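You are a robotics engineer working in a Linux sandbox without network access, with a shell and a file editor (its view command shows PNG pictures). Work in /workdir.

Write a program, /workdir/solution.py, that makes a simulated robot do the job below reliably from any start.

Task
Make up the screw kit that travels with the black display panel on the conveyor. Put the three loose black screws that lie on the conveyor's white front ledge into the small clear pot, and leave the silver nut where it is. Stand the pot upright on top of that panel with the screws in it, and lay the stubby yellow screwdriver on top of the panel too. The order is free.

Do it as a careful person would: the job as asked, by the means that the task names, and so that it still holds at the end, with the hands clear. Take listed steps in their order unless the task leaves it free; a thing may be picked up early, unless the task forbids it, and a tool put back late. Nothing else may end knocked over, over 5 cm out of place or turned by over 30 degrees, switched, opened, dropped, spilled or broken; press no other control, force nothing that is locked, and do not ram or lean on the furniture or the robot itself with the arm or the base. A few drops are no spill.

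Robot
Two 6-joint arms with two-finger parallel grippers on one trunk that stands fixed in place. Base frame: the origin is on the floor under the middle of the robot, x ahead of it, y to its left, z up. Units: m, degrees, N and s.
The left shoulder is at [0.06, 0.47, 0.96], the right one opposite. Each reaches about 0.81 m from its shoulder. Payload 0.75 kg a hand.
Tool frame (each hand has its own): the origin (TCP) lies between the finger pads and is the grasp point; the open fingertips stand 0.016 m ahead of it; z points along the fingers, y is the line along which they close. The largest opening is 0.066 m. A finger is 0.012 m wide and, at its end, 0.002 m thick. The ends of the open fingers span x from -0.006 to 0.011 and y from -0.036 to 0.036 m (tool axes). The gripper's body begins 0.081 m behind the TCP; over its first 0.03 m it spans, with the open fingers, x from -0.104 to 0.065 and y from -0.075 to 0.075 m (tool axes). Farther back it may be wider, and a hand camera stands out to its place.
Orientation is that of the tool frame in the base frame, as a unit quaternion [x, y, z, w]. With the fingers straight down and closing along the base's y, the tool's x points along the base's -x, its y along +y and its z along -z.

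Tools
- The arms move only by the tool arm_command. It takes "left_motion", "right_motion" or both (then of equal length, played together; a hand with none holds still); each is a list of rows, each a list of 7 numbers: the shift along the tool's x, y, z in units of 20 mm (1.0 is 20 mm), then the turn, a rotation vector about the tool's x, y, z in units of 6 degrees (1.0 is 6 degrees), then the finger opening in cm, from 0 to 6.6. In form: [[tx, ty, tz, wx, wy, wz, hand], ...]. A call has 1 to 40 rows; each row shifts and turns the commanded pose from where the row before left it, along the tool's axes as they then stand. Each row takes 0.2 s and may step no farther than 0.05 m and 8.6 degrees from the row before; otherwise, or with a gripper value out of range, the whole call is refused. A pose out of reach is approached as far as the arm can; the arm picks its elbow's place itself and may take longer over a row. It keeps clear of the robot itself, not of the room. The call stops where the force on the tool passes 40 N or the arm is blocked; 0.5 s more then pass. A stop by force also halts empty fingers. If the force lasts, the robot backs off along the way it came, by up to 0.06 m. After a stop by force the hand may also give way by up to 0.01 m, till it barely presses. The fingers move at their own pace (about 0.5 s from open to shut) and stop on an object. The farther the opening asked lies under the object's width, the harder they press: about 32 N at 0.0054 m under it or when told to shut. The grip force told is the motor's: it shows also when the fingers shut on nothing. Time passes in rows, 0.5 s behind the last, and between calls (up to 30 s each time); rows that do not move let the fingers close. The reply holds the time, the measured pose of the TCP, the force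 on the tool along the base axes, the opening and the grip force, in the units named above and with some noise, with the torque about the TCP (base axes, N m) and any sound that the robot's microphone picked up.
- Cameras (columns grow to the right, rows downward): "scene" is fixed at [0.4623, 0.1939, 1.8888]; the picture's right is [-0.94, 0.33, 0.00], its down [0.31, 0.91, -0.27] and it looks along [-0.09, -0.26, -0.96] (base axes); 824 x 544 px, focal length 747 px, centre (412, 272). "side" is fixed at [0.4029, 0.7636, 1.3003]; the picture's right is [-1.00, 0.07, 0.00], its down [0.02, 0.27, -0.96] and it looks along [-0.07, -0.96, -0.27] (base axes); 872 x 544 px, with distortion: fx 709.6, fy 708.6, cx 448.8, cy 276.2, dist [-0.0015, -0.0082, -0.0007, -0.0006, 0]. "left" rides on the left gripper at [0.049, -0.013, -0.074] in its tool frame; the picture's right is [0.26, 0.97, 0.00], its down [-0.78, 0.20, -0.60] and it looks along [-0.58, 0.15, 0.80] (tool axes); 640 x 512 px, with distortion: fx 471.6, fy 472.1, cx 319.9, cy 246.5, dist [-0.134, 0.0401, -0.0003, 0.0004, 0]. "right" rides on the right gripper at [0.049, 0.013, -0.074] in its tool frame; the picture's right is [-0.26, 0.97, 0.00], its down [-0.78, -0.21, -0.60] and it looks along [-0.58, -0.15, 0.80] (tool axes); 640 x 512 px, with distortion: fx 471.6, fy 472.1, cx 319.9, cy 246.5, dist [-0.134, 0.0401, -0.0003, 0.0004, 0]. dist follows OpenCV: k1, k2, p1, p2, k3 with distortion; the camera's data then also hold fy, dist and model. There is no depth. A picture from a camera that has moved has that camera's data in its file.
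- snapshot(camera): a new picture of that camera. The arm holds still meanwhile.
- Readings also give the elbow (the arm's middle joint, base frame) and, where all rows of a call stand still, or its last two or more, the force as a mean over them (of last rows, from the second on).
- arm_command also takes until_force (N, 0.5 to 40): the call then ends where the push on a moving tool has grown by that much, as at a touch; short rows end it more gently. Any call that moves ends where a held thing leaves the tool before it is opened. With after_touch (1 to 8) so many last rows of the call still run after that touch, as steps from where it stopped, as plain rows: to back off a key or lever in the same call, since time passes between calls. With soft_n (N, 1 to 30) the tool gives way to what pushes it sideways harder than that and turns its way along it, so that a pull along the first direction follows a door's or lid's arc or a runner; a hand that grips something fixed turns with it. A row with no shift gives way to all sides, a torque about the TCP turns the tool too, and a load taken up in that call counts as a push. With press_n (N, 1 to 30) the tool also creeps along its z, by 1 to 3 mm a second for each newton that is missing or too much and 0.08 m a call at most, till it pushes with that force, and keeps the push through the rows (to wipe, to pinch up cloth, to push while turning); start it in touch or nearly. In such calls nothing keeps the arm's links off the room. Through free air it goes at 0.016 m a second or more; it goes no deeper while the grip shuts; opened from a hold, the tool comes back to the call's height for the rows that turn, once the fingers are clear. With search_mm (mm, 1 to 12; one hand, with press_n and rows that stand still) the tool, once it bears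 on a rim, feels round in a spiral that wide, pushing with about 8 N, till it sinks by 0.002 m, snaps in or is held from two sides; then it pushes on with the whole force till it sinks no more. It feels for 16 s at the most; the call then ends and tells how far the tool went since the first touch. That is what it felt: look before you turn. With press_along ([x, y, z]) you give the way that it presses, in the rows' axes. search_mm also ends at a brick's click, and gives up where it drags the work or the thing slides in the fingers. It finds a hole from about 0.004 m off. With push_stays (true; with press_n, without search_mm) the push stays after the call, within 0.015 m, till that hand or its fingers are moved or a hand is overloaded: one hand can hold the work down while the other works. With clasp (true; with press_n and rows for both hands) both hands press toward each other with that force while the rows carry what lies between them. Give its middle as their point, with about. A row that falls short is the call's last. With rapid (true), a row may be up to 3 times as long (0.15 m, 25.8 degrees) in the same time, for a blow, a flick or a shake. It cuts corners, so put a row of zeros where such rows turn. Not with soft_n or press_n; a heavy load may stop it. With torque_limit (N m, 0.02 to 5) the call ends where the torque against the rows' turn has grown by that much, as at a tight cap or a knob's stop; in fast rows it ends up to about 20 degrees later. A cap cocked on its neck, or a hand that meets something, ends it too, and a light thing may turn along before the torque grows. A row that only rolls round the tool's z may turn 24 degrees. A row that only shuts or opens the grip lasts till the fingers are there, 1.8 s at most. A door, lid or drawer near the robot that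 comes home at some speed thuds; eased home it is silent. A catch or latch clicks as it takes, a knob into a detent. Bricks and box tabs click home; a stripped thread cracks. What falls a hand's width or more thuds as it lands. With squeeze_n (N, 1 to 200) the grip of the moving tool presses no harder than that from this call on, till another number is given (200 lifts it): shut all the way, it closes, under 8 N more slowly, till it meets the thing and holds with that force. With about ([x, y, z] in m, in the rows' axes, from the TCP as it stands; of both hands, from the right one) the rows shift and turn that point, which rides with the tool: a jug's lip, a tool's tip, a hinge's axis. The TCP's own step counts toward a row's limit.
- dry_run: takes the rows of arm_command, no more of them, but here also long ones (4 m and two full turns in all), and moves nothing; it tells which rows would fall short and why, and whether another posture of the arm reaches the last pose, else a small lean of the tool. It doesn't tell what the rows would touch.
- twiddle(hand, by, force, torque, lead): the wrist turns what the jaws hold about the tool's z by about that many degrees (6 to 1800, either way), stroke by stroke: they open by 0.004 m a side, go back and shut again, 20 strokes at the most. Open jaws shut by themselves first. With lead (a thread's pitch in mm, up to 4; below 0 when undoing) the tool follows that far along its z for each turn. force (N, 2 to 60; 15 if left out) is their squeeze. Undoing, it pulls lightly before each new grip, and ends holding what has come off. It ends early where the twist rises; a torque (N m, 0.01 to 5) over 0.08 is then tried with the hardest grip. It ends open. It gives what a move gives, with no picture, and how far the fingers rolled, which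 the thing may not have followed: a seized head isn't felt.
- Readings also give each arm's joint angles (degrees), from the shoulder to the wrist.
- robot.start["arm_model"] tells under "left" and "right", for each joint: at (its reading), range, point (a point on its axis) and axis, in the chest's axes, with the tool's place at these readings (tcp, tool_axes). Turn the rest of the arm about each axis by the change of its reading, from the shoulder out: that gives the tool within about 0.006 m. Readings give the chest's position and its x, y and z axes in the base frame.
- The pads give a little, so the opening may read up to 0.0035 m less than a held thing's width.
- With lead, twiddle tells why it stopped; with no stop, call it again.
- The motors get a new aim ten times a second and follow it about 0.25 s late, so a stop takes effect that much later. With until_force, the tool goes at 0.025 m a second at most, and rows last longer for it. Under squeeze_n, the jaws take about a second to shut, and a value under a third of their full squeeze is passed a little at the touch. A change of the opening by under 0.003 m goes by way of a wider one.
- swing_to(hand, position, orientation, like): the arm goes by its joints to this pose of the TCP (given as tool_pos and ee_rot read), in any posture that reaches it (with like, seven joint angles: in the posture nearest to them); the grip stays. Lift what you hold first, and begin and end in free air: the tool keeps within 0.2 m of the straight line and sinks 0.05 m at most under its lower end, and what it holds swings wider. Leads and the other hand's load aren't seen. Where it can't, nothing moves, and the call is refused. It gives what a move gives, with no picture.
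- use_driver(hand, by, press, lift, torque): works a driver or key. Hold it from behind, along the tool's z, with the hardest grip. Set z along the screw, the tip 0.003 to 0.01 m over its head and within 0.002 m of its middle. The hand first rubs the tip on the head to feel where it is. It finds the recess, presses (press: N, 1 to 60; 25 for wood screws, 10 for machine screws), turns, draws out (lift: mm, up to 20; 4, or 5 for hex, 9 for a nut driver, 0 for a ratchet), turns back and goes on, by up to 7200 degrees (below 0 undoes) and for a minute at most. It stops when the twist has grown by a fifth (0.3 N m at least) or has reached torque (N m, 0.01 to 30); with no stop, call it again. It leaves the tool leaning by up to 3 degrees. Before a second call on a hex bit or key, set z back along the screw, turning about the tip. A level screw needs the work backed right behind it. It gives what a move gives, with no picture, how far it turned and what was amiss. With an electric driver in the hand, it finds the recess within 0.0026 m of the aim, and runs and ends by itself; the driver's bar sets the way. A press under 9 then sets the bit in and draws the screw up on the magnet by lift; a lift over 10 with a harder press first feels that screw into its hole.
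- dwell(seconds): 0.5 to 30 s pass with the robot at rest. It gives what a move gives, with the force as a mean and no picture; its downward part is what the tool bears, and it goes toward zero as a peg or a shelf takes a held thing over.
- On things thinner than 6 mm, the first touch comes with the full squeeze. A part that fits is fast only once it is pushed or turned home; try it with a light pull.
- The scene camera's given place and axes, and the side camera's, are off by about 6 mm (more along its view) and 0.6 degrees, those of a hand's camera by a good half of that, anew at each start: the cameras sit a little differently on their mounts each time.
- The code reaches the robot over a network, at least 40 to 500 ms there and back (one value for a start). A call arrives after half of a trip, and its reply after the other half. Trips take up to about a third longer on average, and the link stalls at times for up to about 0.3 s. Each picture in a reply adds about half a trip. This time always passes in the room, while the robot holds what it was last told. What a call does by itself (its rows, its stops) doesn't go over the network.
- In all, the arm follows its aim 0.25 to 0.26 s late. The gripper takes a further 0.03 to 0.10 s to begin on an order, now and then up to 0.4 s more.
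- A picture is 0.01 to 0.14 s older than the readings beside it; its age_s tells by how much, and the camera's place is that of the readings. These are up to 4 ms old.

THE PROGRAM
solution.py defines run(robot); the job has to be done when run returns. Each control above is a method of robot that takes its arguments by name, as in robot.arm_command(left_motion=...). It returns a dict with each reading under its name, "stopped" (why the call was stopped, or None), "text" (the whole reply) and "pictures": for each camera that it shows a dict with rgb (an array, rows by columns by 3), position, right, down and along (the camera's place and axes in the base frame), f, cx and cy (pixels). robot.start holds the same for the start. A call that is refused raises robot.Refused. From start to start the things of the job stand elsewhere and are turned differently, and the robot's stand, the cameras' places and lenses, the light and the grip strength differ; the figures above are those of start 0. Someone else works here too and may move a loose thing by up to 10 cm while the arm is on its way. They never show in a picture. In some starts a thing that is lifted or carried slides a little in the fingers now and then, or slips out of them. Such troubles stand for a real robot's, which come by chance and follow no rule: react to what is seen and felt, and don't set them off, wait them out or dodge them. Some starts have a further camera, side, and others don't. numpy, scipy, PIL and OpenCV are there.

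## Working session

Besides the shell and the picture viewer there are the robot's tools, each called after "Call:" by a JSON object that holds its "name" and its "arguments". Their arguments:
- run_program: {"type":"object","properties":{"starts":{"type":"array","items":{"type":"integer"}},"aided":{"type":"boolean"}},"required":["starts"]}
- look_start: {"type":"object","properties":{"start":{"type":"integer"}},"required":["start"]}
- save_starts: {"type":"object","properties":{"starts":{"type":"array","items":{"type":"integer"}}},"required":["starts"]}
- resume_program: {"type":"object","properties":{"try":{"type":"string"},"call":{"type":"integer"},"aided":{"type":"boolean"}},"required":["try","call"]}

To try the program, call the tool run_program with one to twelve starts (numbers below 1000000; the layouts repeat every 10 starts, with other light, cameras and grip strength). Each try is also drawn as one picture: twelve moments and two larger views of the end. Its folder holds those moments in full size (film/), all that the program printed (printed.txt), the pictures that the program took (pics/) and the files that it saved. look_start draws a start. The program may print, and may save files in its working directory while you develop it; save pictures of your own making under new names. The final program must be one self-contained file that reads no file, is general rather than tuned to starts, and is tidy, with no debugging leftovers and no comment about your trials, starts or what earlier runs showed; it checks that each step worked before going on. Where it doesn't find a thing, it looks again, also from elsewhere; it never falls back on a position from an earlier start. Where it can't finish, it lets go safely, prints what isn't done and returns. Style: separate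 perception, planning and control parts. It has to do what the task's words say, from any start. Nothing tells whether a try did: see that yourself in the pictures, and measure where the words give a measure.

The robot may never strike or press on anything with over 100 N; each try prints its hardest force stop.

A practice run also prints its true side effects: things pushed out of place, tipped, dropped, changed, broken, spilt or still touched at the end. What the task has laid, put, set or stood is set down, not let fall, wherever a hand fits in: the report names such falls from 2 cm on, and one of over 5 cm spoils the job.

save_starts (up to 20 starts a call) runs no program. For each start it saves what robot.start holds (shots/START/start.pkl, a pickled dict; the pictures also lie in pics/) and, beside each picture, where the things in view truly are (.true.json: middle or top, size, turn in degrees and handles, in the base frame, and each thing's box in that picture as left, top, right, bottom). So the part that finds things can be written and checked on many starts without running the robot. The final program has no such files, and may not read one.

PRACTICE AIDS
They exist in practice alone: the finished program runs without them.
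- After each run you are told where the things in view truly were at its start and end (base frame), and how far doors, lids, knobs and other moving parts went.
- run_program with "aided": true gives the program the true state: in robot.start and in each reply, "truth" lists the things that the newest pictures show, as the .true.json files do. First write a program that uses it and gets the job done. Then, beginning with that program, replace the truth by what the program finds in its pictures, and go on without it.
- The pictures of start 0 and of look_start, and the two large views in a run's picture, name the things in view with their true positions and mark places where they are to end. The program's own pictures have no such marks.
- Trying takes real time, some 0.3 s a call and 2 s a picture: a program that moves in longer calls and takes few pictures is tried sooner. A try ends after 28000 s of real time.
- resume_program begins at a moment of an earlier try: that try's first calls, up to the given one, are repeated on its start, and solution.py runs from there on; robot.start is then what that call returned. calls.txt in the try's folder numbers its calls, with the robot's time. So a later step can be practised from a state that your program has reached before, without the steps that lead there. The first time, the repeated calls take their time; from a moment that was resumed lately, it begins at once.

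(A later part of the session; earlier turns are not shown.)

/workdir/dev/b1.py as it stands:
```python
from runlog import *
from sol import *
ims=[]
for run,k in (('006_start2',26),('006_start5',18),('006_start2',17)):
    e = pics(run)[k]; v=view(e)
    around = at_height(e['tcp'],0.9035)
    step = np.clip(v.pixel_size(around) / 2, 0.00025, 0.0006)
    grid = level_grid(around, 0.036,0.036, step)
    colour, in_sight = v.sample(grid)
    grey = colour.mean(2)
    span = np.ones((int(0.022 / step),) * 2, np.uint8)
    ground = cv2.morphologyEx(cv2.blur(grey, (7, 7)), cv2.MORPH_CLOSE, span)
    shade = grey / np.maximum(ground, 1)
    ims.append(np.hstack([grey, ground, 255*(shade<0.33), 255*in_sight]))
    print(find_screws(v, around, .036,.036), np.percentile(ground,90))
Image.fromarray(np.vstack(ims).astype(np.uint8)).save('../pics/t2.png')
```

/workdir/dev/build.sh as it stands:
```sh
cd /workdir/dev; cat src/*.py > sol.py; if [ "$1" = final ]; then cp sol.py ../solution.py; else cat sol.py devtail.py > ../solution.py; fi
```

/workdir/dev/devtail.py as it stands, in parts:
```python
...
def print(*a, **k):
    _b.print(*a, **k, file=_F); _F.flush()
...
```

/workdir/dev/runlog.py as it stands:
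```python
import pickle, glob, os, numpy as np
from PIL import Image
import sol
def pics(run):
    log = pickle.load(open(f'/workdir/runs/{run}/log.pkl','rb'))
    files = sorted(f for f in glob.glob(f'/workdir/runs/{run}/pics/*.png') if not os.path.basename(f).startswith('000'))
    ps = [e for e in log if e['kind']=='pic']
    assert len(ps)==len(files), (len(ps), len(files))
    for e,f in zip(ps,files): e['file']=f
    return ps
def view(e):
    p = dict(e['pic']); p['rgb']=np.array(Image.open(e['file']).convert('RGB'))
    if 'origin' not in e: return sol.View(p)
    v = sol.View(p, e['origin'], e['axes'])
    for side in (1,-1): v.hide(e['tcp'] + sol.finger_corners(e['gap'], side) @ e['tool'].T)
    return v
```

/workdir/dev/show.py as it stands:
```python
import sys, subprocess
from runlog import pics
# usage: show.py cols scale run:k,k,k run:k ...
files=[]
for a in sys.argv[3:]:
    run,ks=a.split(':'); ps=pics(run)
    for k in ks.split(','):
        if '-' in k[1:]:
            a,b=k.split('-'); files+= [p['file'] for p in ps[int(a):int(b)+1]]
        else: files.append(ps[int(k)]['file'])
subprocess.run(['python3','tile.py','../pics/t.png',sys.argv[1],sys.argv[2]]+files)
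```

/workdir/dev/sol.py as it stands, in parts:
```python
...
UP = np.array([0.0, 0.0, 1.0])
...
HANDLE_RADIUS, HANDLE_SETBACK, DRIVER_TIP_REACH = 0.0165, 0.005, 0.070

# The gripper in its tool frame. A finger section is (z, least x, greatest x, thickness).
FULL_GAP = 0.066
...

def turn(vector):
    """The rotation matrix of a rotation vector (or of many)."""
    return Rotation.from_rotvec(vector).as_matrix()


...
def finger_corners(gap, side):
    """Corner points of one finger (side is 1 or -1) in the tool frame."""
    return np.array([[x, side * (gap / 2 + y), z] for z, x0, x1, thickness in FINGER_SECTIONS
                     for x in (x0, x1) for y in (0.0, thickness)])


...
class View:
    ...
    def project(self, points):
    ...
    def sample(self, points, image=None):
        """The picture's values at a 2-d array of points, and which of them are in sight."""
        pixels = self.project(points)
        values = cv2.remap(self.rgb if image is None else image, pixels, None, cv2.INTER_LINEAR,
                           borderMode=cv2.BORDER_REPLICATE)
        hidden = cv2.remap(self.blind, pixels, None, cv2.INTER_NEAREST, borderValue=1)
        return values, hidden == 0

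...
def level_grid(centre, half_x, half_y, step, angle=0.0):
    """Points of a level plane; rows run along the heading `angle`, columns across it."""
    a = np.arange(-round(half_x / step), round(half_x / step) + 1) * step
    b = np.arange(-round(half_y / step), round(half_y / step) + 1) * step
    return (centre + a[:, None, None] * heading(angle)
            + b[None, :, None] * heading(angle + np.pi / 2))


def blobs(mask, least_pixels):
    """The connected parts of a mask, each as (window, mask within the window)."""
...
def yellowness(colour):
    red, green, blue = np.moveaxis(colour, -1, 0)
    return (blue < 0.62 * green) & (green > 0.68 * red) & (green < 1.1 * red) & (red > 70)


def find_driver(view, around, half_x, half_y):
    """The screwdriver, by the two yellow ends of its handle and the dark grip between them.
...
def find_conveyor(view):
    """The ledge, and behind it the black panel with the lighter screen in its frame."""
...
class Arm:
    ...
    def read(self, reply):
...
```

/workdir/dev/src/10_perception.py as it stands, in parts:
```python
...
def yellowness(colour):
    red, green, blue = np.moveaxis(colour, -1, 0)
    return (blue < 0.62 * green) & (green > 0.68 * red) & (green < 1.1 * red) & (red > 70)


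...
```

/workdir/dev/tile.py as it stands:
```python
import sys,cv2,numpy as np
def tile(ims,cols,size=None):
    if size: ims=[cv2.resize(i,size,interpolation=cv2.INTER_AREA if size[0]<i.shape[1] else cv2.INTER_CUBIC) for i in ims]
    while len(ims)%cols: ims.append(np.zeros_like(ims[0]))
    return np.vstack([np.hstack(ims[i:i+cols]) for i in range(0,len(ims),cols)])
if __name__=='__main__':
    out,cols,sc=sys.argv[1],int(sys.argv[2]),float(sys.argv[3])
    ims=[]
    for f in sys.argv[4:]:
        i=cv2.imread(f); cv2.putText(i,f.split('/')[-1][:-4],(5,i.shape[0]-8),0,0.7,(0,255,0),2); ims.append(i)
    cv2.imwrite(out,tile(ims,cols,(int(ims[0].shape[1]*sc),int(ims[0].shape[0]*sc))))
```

View /workdir/pics/t2.png

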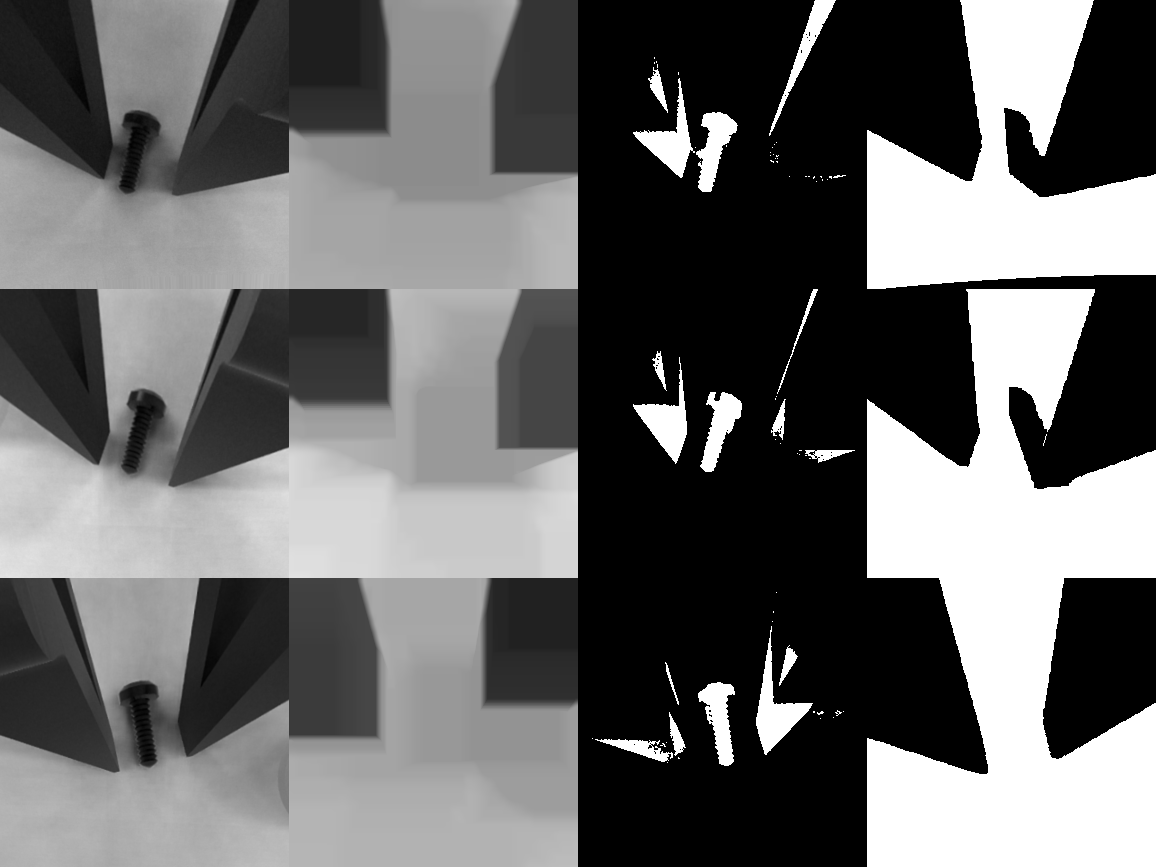

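```bash
cd /workdir/dev; cat > b2.py <<'E'
from runlog import *
from sol import *
ims=[]
for run,k in (('006_start2',26),('006_start5',13),('006_start2',18)):
    e = pics(run)[k]; v=view(e)
    im=np.clip(v.rgb*1.5,0,255).astype(np.uint8).copy()
    for side in (1,-1):
        px=v.project(e['tcp']+finger_corners(e['gap'],side)@e['tool'].T).reshape(-1,4,2)
        print(px[-2:].round().tolist())
        for j in range(4):
            cv2.polylines(im,[px[:,j].astype(np.int32)],False,[(255,0,0),(0,255,0),(0,0,255),(255,255,0)][j],1)
        for p in px.reshape(-1,2): cv2.circle(im,tuple(int(a) for a in p),2,(255,0,255),-1)
    ims.append(im)
Image.fromarray(np.hstack(ims)).save('../pics/t2.png')
E
python3 b2.py
```

```text
[[[338.0, 564.0], [476.0, 574.0], [609.0, 232.0], [835.0, 295.0]], [[342.0, 704.0], [512.0, 707.0], [799.0, 463.0], [1176.0, 527.0]]]
[[[204.0, 550.0], [39.0, 524.0], [324.0, 155.0], [-79.0, 61.0]], [[181.0, 695.0], [-42.0, 682.0], [329.0, 399.0], [-641.0, 221.0]]]
[[[474.0, 543.0], [573.0, 548.0], [718.0, 322.0], [861.0, 352.0]], [[496.0, 644.0], [615.0, 646.0], [851.0, 461.0], [1051.0, 494.0]]]
[[[82.0, 498.0], [-55.0, 474.0], [33.0, 175.0], [-243.0, 117.0]], [[41.0, 609.0], [-143.0, 592.0], [-98.0, 310.0], [-614.0, 223.0]]]
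[[[373.0, 541.0], [519.0, 521.0], [221.0, 230.0], [528.0, 161.0]], [[383.0, 663.0], [565.0, 647.0], [168.0, 420.0], [683.0, 328.0]]]
[[[350.0, 543.0], [219.0, 555.0], [176.0, 241.0], [-45.0, 294.0]], [[355.0, 665.0], [196.0, 671.0], [103.0, 428.0], [-217.0, 470.0]]]
```

View /workdir/pics/t2.png

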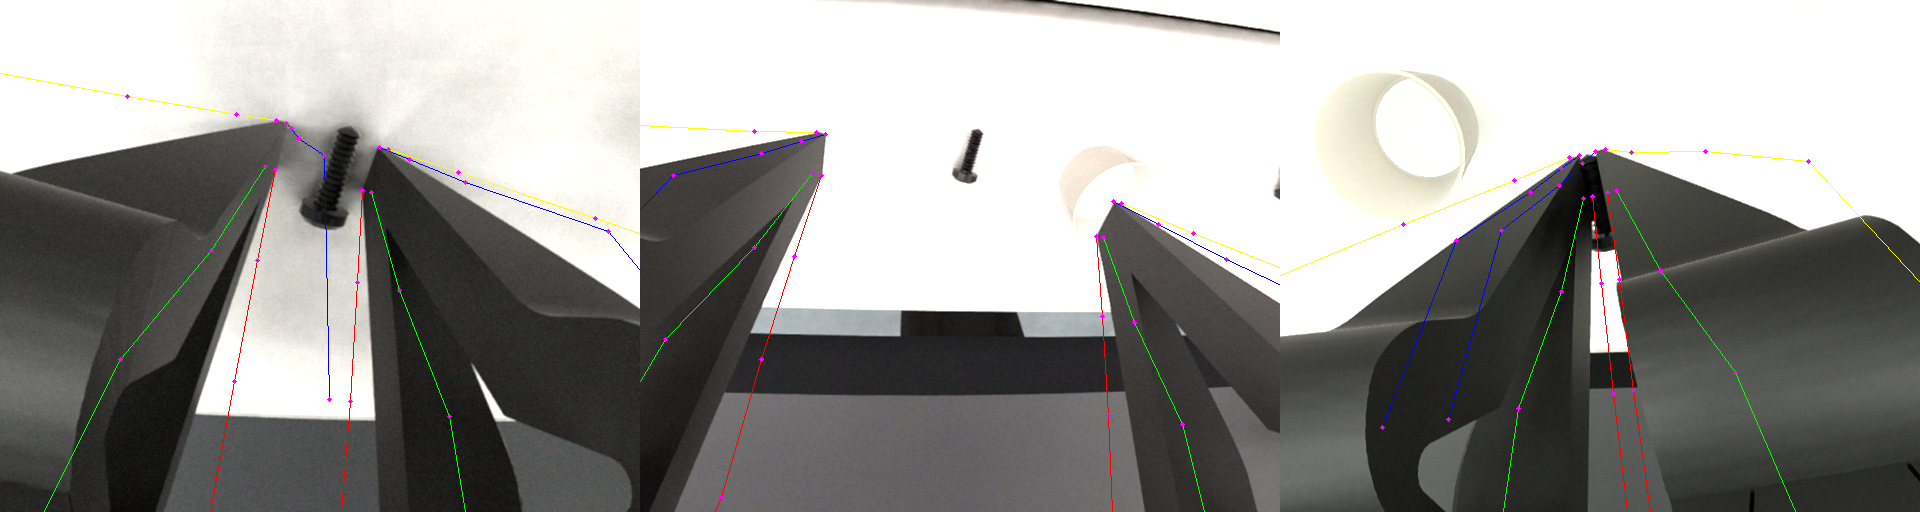

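```bash
cd /workdir/dev; python3 - <<'E'
p='src/00_head.py'; s=open(p).read()
a=s.index("# The gripper in its tool frame."); b=s.index("def turn(")
s=s[:a]+'''# The gripper in its tool frame. A finger section is (z, least x, greatest x, inner y, outer y),
# with y counted outward from the edge of the gap.
FULL_GAP = 0.066
FINGERTIP = np.array([0.0025, 0.0, 0.016])
FINGER_SECTIONS = np.array([[0.016, -0.0025, 0.0075, 0.0000, 0.002],
                            [-0.004, -0.0100, 0.0145, 0.0015, 0.008],
                            [-0.024, -0.0175, 0.0215, 0.0030, 0.017],
                            [-0.045, -0.0260, 0.0300, 0.0045, 0.021],
                            [-0.060, -0.0260, 0.0300, 0.0055, 0.022]])


'''+s[b:]
s=s.replace("""z] for z, x0, x1, thickness in FINGER_SECTIONS
                     for x in (x0, x1) for y in (0.0, thickness)])""","""z] for z, x0, x1, y0, y1 in FINGER_SECTIONS
                     for x in (x0, x1) for y in (y0, y1)])""")
open(p,'w').write(s)
E
sh build.sh; python3 b1.py; python3 b2.py >/dev/null; cat > b3.py <<'E'
from runlog import *
from sol import *
e=pics('006_start5')[19]; v=view(e)
c=find_conveyor(v)
g=level_grid(c.screen+HANDLE_RADIUS*UP,0.11,0.14,0.0006)
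col,_=v.sample(g)
y=yellowness(cv2.blur(col,(3,3)))
Image.fromarray(np.hstack([col,np.repeat(y[...,None]*255,3,2)]).astype(np.uint8)).save('../pics/t3.png')
ps=[g[w][p] for w,p in blobs(y,30)]
for p in ps: print(len(p), p.mean(0), np.ptp(p,axis=0))
print(find_driver(v,c.screen+HANDLE_RADIUS*UP,0.11,0.14))
E
python3 b3.py
```

```text
[Thing(point=array([0.31811919, 0.05354301, 0.9035    ]), angle=np.float64(-0.2371169170108564), score=np.float64(0.020254435628323002))] 169.40059
[Thing(point=array([0.37516003, 0.05832308, 0.9035    ]), angle=np.float64(-0.28577579397389347), score=np.float64(0.02030164457115501))] 213.70973
[Thing(point=array([ 0.31645231, -0.07766704,  0.9035    ]), angle=np.float64(0.15224976485027042), score=np.float64(0.02092704298740517))] 178.9784
1223 [0.50437678 0.22686329 1.0395    ] [0.0204 0.027  0.    ]
1985 [0.55615436 0.04026348 1.0395    ] [0.0522 0.0162 0.    ]
86 [0.55024884 0.23195581 1.0395    ] [0.0036 0.0102 0.    ]
None
```

View /workdir/pics/t3.png

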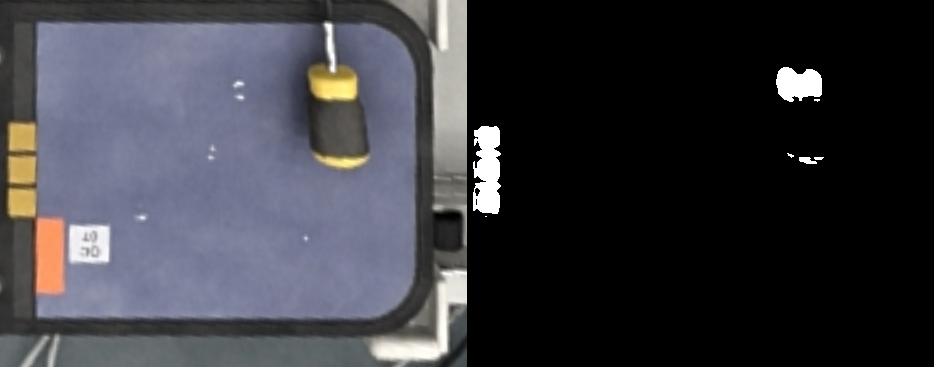

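```bash
cd /workdir/dev; sed -i 's/(blue < 0.62 \* green)/(blue < 0.72 * green)/' src/10_perception.py; sh build.sh; python3 b3.py
```

```text
1551 [0.50493694 0.22768433 1.0395    ] [0.0228 0.0288 0.    ]
2756 [0.556082   0.04025225 1.0395    ] [0.06   0.0168 0.    ]
451 [0.54969978 0.23276009 1.0395    ] [0.0096 0.0276 0.    ]
Thing(point=array([0.5223502 , 0.22965886, 1.0395    ]), angle=np.float64(0.1129099182880817), score=2002)
```

Call:
{"name": "run_program", "arguments": {"starts": [2,4,1], "aided": true}}

```text
start 2: the program ran to its end; ended at 250 s after 200 calls; force stops 0; side effects: none; picture: runs/007_start2/film.png
truly, at the start (base frame, m): black screw middle [0.323, -0.078, 0.903], turned -90.0 degrees; small pot middle [0.332, -0.027, 0.915], turned -175.0 degrees; black screw middle [0.323, 0.058, 0.903], turned -90.0 degrees; black screw middle [0.303, 0.132, 0.903], turned -90.0 degrees; display panel middle [0.512, 0.069, 1.011], turned -90.0 degrees; stubby screwdriver middle [0.306, 0.263, 0.916], turned -148.0 degrees; front panel screw middle [0.442, 0.024, 1.022], turned to 1440.0 degrees (shut 0.0, open 1440.0); conveyor roller middle [0.391, -0.456, 0.881], turned to -0.0 degrees (shut 0.0, open 360.0); conveyor roller middle [0.391, -0.506, 0.881], turned to -0.0 degrees (shut 0.0, open 360.0); conveyor roller middle [0.391, -0.405, 0.881], turned to 0.0 degrees (shut 0.0, open 360.0); conveyor roller middle [0.391, -0.557, 0.881], turned to -0.0 degrees (shut 0.0, open 360.0); conveyor roller middle [0.391, -0.354, 0.881], turned to 0.0 degrees (shut 0.0, open 360.0); conveyor roller middle [0.391, 0.154, 0.881], turned to 0.0 degrees (shut 0.0, open 360.0); conveyor roller middle [0.391, -0.608, 0.881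], turned to -0.0 degrees (shut 0.0, open 360.0); conveyor roller middle [0.391, 0.103, 0.881], turned to 0.0 degrees (shut 0.0, open 360.0); conveyor roller middle [0.391, 0.205, 0.881], turned to 0.0 degrees (shut 0.0, open 360.0)
truly, at the end (base frame, m): black screw middle [0.497, 0.123, 1.027], turned -63.0 degrees; small pot middle [0.499, 0.118, 1.035], turned -143.0 degrees; black screw middle [0.497, 0.116, 1.028], turned 134.0 degrees; black screw middle [0.499, 0.116, 1.032], turned 99.0 degrees; display panel middle [0.512, 0.069, 1.011], turned -90.0 degrees; stubby screwdriver middle [0.511, 0.216, 1.036], turned 177.0 degrees; steel nut middle [0.313, 0.37, 0.903], turned -90.0 degrees; conveyor roller middle [0.391, -0.456, 0.881], turned to -0.0 degrees (shut 0.0, open 360.0); conveyor roller middle [0.391, -0.506, 0.881], turned to -0.0 degrees (shut 0.0, open 360.0); conveyor roller middle [0.391, 0.459, 0.881], turned to 0.0 degrees (shut 0.0, open 360.0); conveyor roller middle [0.391, 0.51, 0.881], turned to 0.0 degrees (shut 0.0, open 360.0); conveyor roller middle [0.391, 0.408, 0.881], turned to 0.0 degrees (shut 0.0, open 360.0); conveyor roller middle [0.391, -0.405, 0.881], turned to 0.0 degrees (shut 0.0, open 360.0); conveyor roller middle [0.391, -0.557, 0.881], turned to -0.0 degrees (shut 0.0, open 360.0); conveyor roller middle [0.391, 0.56, 0.881], turned to 0.0 degrees (shut 0.0, open 360.0); conveyor roller middle [0.391, -0.354, 0.881], turned to 0.0 degrees (shut 0.0, open 360.0)
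truly, parts that move: front panel screw turns from 0 (shut) to 1440 (open) degrees: 1440 at the start, 1440 to 1440 on the way, 1440 at the end; conveyor roller turns from 0 (shut) to 360 (open) degrees: -0 at the start, -0 to -0 on the way, -0 at the end; conveyor roller turns from 0 (shut) to 360 (open) degrees: -0 at the start, -0 to -0 on the way, -0 at the end; conveyor roller turns from 0 (shut) to 360 (open) degrees: 0 at the start, 0 to 0 on the way, 0 at the end; conveyor roller turns from 0 (shut) to 360 (open) degrees: -0 at the start, -0 to -0 on the way, -0 at the end; conveyor roller turns from 0 (shut) to 360 (open) degrees: 0 at the start, 0 to 0 on the way, 0 at the end; conveyor roller turns from 0 (shut) to 360 (open) degrees: 0 at the start, 0 to 0 on the way, 0 at the end; conveyor roller turns from 0 (shut) to 360 (open) degrees: -0 at the start, -0 to -0 on the way, -0 at the end
SETBACK the screwdriver is not where it was

start 4: the program ran to its end; ended at 300 s after 182 calls; force stops 0; side effects: none; picture: runs/007_start4/film.png
truly, at the start (base frame, m): black screw middle [0.323, -0.128, 0.903], turned -90.0 degrees; small pot middle [0.329, -0.034, 0.915], turned -95.0 degrees; black screw middle [0.323, 0.008, 0.903], turned -90.0 degrees; black screw middle [0.303, 0.082, 0.903], turned -90.0 degrees; display panel middle [0.512, 0.019, 1.011], turned -90.0 degrees; stubby screwdriver middle [0.305, 0.159, 0.916], turned 145.0 degrees; front panel screw middle [0.442, -0.026, 1.022], turned to 1440.0 degrees (shut 0.0, open 1440.0); conveyor roller middle [0.391, 0.104, 0.881], turned to 0.0 degrees (shut 0.0, open 360.0); conveyor roller middle [0.391, 0.155, 0.881], turned to 0.0 degrees (shut 0.0,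 open 360.0); conveyor roller middle [0.391, -0.099, 0.881], turned to 0.0 degrees (shut 0.0, open 360.0); conveyor roller middle [0.391, -0.15, 0.881], turned to 0.0 degrees (shut 0.0, open 360.0); conveyor roller middle [0.391, 0.053, 0.881], turned to 0.0 degrees (shut 0.0, open 360.0); conveyor roller middle [0.391, -0.048, 0.881], turned to 0.0 degrees (shut 0.0, open 360.0); conveyor roller middle [0.391, 0.206, 0.881], turned to 0.0 degrees (shut 0.0, open 360.0); conveyor roller middle [0.391, -0.201, 0.881], turned to 0.0 degrees (shut 0.0, open 360.0); steel nut middle [0.313, 0.32, 0.903], turned -90.0 degrees
truly, at the end (base frame, m): black screw middle [0.494, 0.059, 1.027], turned 107.0 degrees; small pot middle [0.492, 0.064, 1.035], turned -67.0 degrees; black screw middle [0.493, 0.068, 1.027], turned 68.0 degrees; black screw middle [0.488, 0.063, 1.032], turned -83.0 degrees; display panel middle [0.512, 0.019, 1.011], turned -90.0 degrees; stubby screwdriver middle [0.508, 0.15, 1.036], turned 166.0 degrees; steel nut middle [0.313, 0.32, 0.903], turned -90.0 degrees; conveyor roller middle [0.391, -0.455, 0.881], turned to 0.0 degrees (shut 0.0, open 360.0); conveyor roller middle [0.391, -0.506, 0.881], turned to -0.0 degrees (shut 0.0, open 360.0); conveyor roller middle [0.391, -0.404, 0.881], turned to 0.0 degrees (shut 0.0, open 360.0); conveyor roller middle [0.391, -0.556, 0.881], turned to -0.0 degrees (shut 0.0, open 360.0); conveyor roller middle [0.391, 0.358, 0.881], turned to 0.0 degrees (shut 0.0, open 360.0); conveyor roller middle [0.391, -0.353, 0.881], turned to 0.0 degrees (shut 0.0, open 360.0); conveyor roller middle [0.391, -0.607, 0.881], turned to -0.0 degrees (shut 0.0, open 360.0); conveyor roller middle [0.391, 0.307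, 0.881], turned to 0.0 degrees (shut 0.0, open 360.0); conveyor roller middle [0.391, -0.302, 0.881], turned to 0.0 degrees (shut 0.0, open 360.0)
truly, parts that move: front panel screw turns from 0 (shut) to 1440 (open) degrees: 1440 at the start, 1440 to 1440 on the way, 1440 at the end; conveyor roller turns from 0 (shut) to 360 (open) degrees: 0 at the start, 0 to 0 on the way, 0 at the end; conveyor roller turns from 0 (shut) to 360 (open) degrees: 0 at the start, 0 to 0 on the way, 0 at the end; conveyor roller turns from 0 (shut) to 360 (open) degrees: 0 at the start, 0 to 0 on the way, 0 at the end; conveyor roller turns from 0 (shut) to 360 (open) degrees: 0 at the start, 0 to 0 on the way, 0 at the end; conveyor roller turns from 0 (shut) to 360 (open) degrees: 0 at the start, 0 to 0 on the way, 0 at the end; conveyor roller turns from 0 (shut) to 360 (open) degrees: 0 at the start, 0 to 0 on the way, 0 at the end; conveyor roller turns from 0 (shut) to 360 (open) degrees: 0 at the start, 0 to 0 on the way, 0 at the end

start 1: the program ran to its end; ended at 190 s after 135 calls; force stops 0; side effects: parts pot is still touched; picture: runs/007_start1/film.png
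truly, at the start (base frame, m): black screw middle [0.323, -0.128, 0.903], turned -90.0 degrees; small pot middle [0.321, -0.043, 0.915], turned -31.0 degrees; black screw middle [0.323, 0.008, 0.903], turned -90.0 degrees; black screw middle [0.303, 0.082, 0.903], turned -90.0 degrees; display panel middle [0.512, 0.019, 1.011], turned -90.0 degrees; stubby screwdriver middle [0.31, 0.206, 0.916], turned 14.0 degrees; front panel screw middle [0.442, -0.026, 1.022], turned to 1440.0 degrees (shut 0.0, open 1440.0); steel nut middle [0.313, 0.32, 0.903], turned -90.0 degrees; conveyor roller middle [0.391, 0.206, 0.881], turned to 0.0 degrees (shut 0.0, open 360.0); conveyor roller middle [0.391, 0.155, 0.881], turned to 0.0 degrees (shut 0.0, open 360.0); conveyor roller middle [0.391, 0.256, 0.881], turned to 0.0 degrees (shut 0.0, open 360.0); conveyor roller middle [0.391, 0.104, 0.881], turned to 0.0 degrees (shut 0.0, open 360.0); conveyor roller middle [0.391, -0.099, 0.881], turned to 0.0 degrees (shut 0.0, open 360.0); conveyor roller middle [0.391, -0.048, 0.881], turned to 0.0 degrees (shut 0.0, open 360.0); conveyor roller middle [0.391, -0.15, 0.881], turned to 0.0 degrees (shut 0.0, open 360.0); conveyor roller middle [0.391, 0.307, 0.881], turned to 0.0 degrees (shut 0.0, open 360.0)
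truly, at the end (base frame, m): black screw middle [0.261, -0.469, 1.085], turned -158.0 degrees; small pot middle [0.256, -0.468, 1.093], turned -79.0 degrees; black screw middle [0.252, -0.471, 1.085], turned -138.0 degrees; black screw middle [0.303, 0.082, 0.903], turned -90.0 degrees; display panel middle [0.512, 0.019, 1.011], turned -90.0 degrees; stubby screwdriver middle [0.506, 0.137, 1.036], turned -55.0 degrees; steel nut middle [0.313, 0.32, 0.903], turned -90.0 degrees; conveyor roller middle [0.391, 0.46, 0.881], turned to 0.0 degrees (shut 0.0, open 360.0); conveyor roller middle [0.391, 0.51, 0.881], turned to 0.0 degrees (shut 0.0, open 360.0); conveyor roller middle [0.391, -0.455, 0.881], turned to 0.0 degrees (shut 0.0, open 360.0); conveyor roller middle [0.391, -0.506, 0.881], turned to -0.0 degrees (shut 0.0, open 360.0); conveyor roller middle [0.391, 0.409, 0.881], turned to 0.0 degrees (shut 0.0, open 360.0); conveyor roller middle [0.391, -0.404, 0.881], turned to 0.0 degrees (shut 0.0, open 360.0); conveyor roller middle [0.391, 0.561, 0.881], turned to 0.0 degrees (shut 0.0, open 360.0); conveyor roller middle [0.391, -0.556, 0.881], turned to -0.0 degrees (shut 0.0, open 360.0); conveyor roller middle [0.391, 0.358, 0.881], turned to 0.0 degrees (shut 0.0, open 360.0)
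truly, parts that move: front panel screw turns from 0 (shut) to 1440 (open) degrees: 1440 at the start, 1440 to 1440 on the way, 1440 at the end; conveyor roller turns from 0 (shut) to 360 (open) degrees: 0 at the start, 0 to 0 on the way, 0 at the end; conveyor roller turns from 0 (shut) to 360 (open) degrees: 0 at the start, 0 to 0 on the way, 0 at the end; conveyor roller turns from 0 (shut) to 360 (open) degrees: 0 at the start, 0 to 0 on the way, 0 at the end; conveyor roller turns from 0 (shut) to 360 (open) degrees: 0 at the start, 0 to 0 on the way, 0 at the end; conveyor roller turns from 0 (shut) to 360 (open) degrees: 0 at the start, 0 to 0 on the way, 0 at the end; conveyor roller turns from 0 (shut) to 360 (open) degrees: 0 at the start, 0 to 0 on the way, 0 at the end; conveyor roller turns from 0 (shut) to 360 (open) degrees: 0 at the start, 0 to 0 on the way, 0 at the end
SETBACK the pot is not where it was
SETBACK no hand can take a screw to the pot
SETBACK no hand can take a screw to the pot
```

```bash
cd /workdir/runs; awk '/^screw/{c++} c==2' 007_start1/trace.txt | cut -c1-150 | sed -n '/gap 0.00/,$p' | head -40;  grep -n -B8 SETBACK 007_start2/trace.txt | cut -c1-150
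```

```text
~    set_fingers tcp [ 0.3249 -0.1297  0.9164] F [-1.6 -1.  11.1] gap 0.0036
   gap 0.0036 -0.006192375769810505
~  r t=161.0 to [ 0.3249 -0.1297  0.9714] by [ 0.  0. 55.] err [-0.4 -2.3 -1.6] F [ -1.5  -1.3 -10.6] gap 0.0036
#  pic 31 right
~  r t=163.7 to [ 0.2987 -0.0387  0.9773] by [-27.6  94.    7.6] err [ 0.9  1.  -0.4] F [ -9.8 -21.5  -7.1] gap 0.0036
#  pic 32 right
~  r t=165.8 to [ 0.3241 -0.0516  0.9538] by [ 22.7 -12.9 -22.8] err [-1.   0.  -0.1] F [2.3 5.3 6.9] gap 0.0036
#  pic 33 right
   steer h=0.021 miss=[0.2781 3.621  0.423 ] ang=0 sc=0.9680 z=0.9310
~  r t=167.4 to [ 0.3252 -0.0492  0.9538] by [0.3 3.6 0.4] err [-0.3 -1.8 -2.1] F [ -9.8 -18.2  -5.2] gap 0.0036
~  r t=168.7 to [ 0.3252 -0.0492  0.9538] by [0.3 1.8 2.1] err [0.8 0.4 0.2] F [-11.3 -19.2  -5.3] gap 0.0036
#  pic 34 right
   steer h=0.021 miss=[-2.6123  0.7937 -0.0279] ang=0 sc=0.9689 z=0.9310
~  r t=170.3 to [ 0.3252 -0.049   0.9538] by [-2.6  0.8 -0. ] err [-0.5  0.6  0.9] F [6.7 9.6 0.4] gap 0.0036
#  pic 35 right
   steer h=0.021 miss=[-1.3036  0.0329 -0.5208] ang=0 sc=0.9247 z=0.9310
~  r t=172.6 to [ 0.3251 -0.0492  0.9323] by [ -1.3   0.  -22. ] err [-0.3  0.8 -0.6] F [2.4 3.6 6.4] gap 0.0036
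#  pic 36 right
   in pot [-0.8617  0.3758  0.5826] 0.9320000000000002 0.9259259259259258
~    set_fingers tcp [ 0.3248 -0.0486  0.9292] F [1.2 2.3 4.8] gap 0.0062
~  r t=176.5 to [ 0.3248 -0.0486  0.9742] by [ 0.  0. 45.] err [ 0.8  0.4 -2.2] F [ -2.2  -2.7 -10. ] gap 0.0062
~  r t=178.1 to [ 0.3356 -0.0545  0.9858] by [10.  -6.3 13.8] err [0.2 0.2 1.2] F [ 3.6  6.8 -4.5] gap 0.0068
#  pic 37 right
SETBACK the pot is not where it was
~  r t=180.3 to [ 0.3237 -0.077   1.09  ] by [-14.4 -21.4 103.5] err [ 0.3 -0.  -2.2] F [ 2.   1.4 -6.9] gap 0.007
~  r t=184.5 to [ 0.2598 -0.4701  1.1   ] by [ -64.2 -393.1   12.2] err [-4.   0.8  7.6] F [8.2 2.8 4.4] gap 0.0072
#  pic 38 scene
Layout(conveyor=Conveyor(angle=np.float64(-0.017453292519943295), ledge=array([0.308 , 0.0013, 0.9   ]), panel=array([0.5064, 0.0198, 1.023 ]), screen
SETBACK no hand can take a screw to the pot
#  pic 39 scene
Layout(conveyor=Conveyor(angle=np.float64(-0.017453292519943295), ledge=array([0.308 , 0.0013, 0.9   ]), panel=array([0.5064, 0.0198, 1.023 ]), screen
SETBACK no hand can take a screw to the pot
#  pic 40 scene
Layout(conveyor=Conveyor(angle=np.float64(-0.017453292519943295), ledge=array([0.308 , 0.0013, 0.9   ]), panel=array([0.5064, 0.0198, 1.023 ]), screen
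14-#  pic 3 left
15-left [ 0.0418 -0.0121 -0.0679] [ 0.0492 -0.0122 -0.0741]
16-~  l t=37.0 to [0.2876 0.5001 0.985 ] by [ 1.  31.   2.9] err [1.2 0.6 0.1] F [-10.1  -2.6  -3.3] gap 0.066
17-#  pic 4 left
18-left [ 0.0414 -0.0122 -0.0677] [ 0.0495 -0.0126 -0.0738]
19-transfer left 0.4702040816326532 [35.9158 24.      0.    ] 1.068074966072043 [ 0. 24.  0.] [0.5342 0.2114 1.0395]
20-~  l t=44.4 to [0.3235 0.2643 0.9836] by [  34.3 -236.5   -1.8] err [-0.9  0.7 -2.4] F [-0.6  0.9  5.6] gap 0.066
21-#  pic 5 left
22:SETBACK the screwdriver is not where it was
```

```bash
cd /workdir/dev; python3 show.py 4 0.62 007_start1:36,37 007_start2:5,6,-5,-4,-3,-2; grep -n "gap\b" ../runs/007_start4/trace.txt | grep set_fingers | cut -c1-120
```

```text
27:~    set_fingers tcp [0.3254 0.1575 0.9201] F [-1.7  4.5  2.4] gap 0.0352
42:~    set_fingers tcp [0.5285 0.1533 1.04  ] F [ 4.8 -3.4  3.7] gap 0.0405
43:~    set_fingers tcp [0.5285 0.1534 1.0399] F [ 3.2 -2.4  2.2] gap 0.0655
57:~    set_fingers tcp [0.323  0.0182 0.9627] F [ 2.3 -6.7 -4.8] gap 0.0175
69:~    set_fingers tcp [0.3253 0.0191 0.9147] F [-3.9  8.7  6.7] gap 0.0032
82:~    set_fingers tcp [ 0.3303 -0.025   0.9307] F [-0.9  2.   0.5] gap 0.0086
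95:~    set_fingers tcp [ 0.3278 -0.1447  0.9544] F [2.7 5.7 0.1] gap 0.0181
109:~    set_fingers tcp [ 0.3273 -0.1403  0.9144] F [ 1.5  0.4 12.3] gap 0.0036
124:~    set_fingers tcp [ 0.3324 -0.0444  0.932 ] F [0.3 1.2 4.7] gap 0.0086
138:~    set_fingers tcp [0.2958 0.093  0.958 ] F [  8.8 -14.   -0.2] gap 0.0177
151:~    set_fingers tcp [0.3003 0.0922 0.9158] F [-3.6  7.7  8.6] gap 0.0036
166:~    set_fingers tcp [ 0.3277 -0.0251  0.9341] F [ 1.8 -6.1  8.2] gap 0.0091
186:~    set_fingers tcp [ 0.3345 -0.0249  0.9208] F [-1.1  2.1  4.2] gap 0.0344
202:~    set_fingers tcp [0.4918 0.0716 1.0406] F [ 6.2 -7.1  4.4] gap 0.0405
203:~    set_fingers tcp [0.4919 0.0712 1.0407] F [ 6.8 -8.2  5.2] gap 0.0659
```

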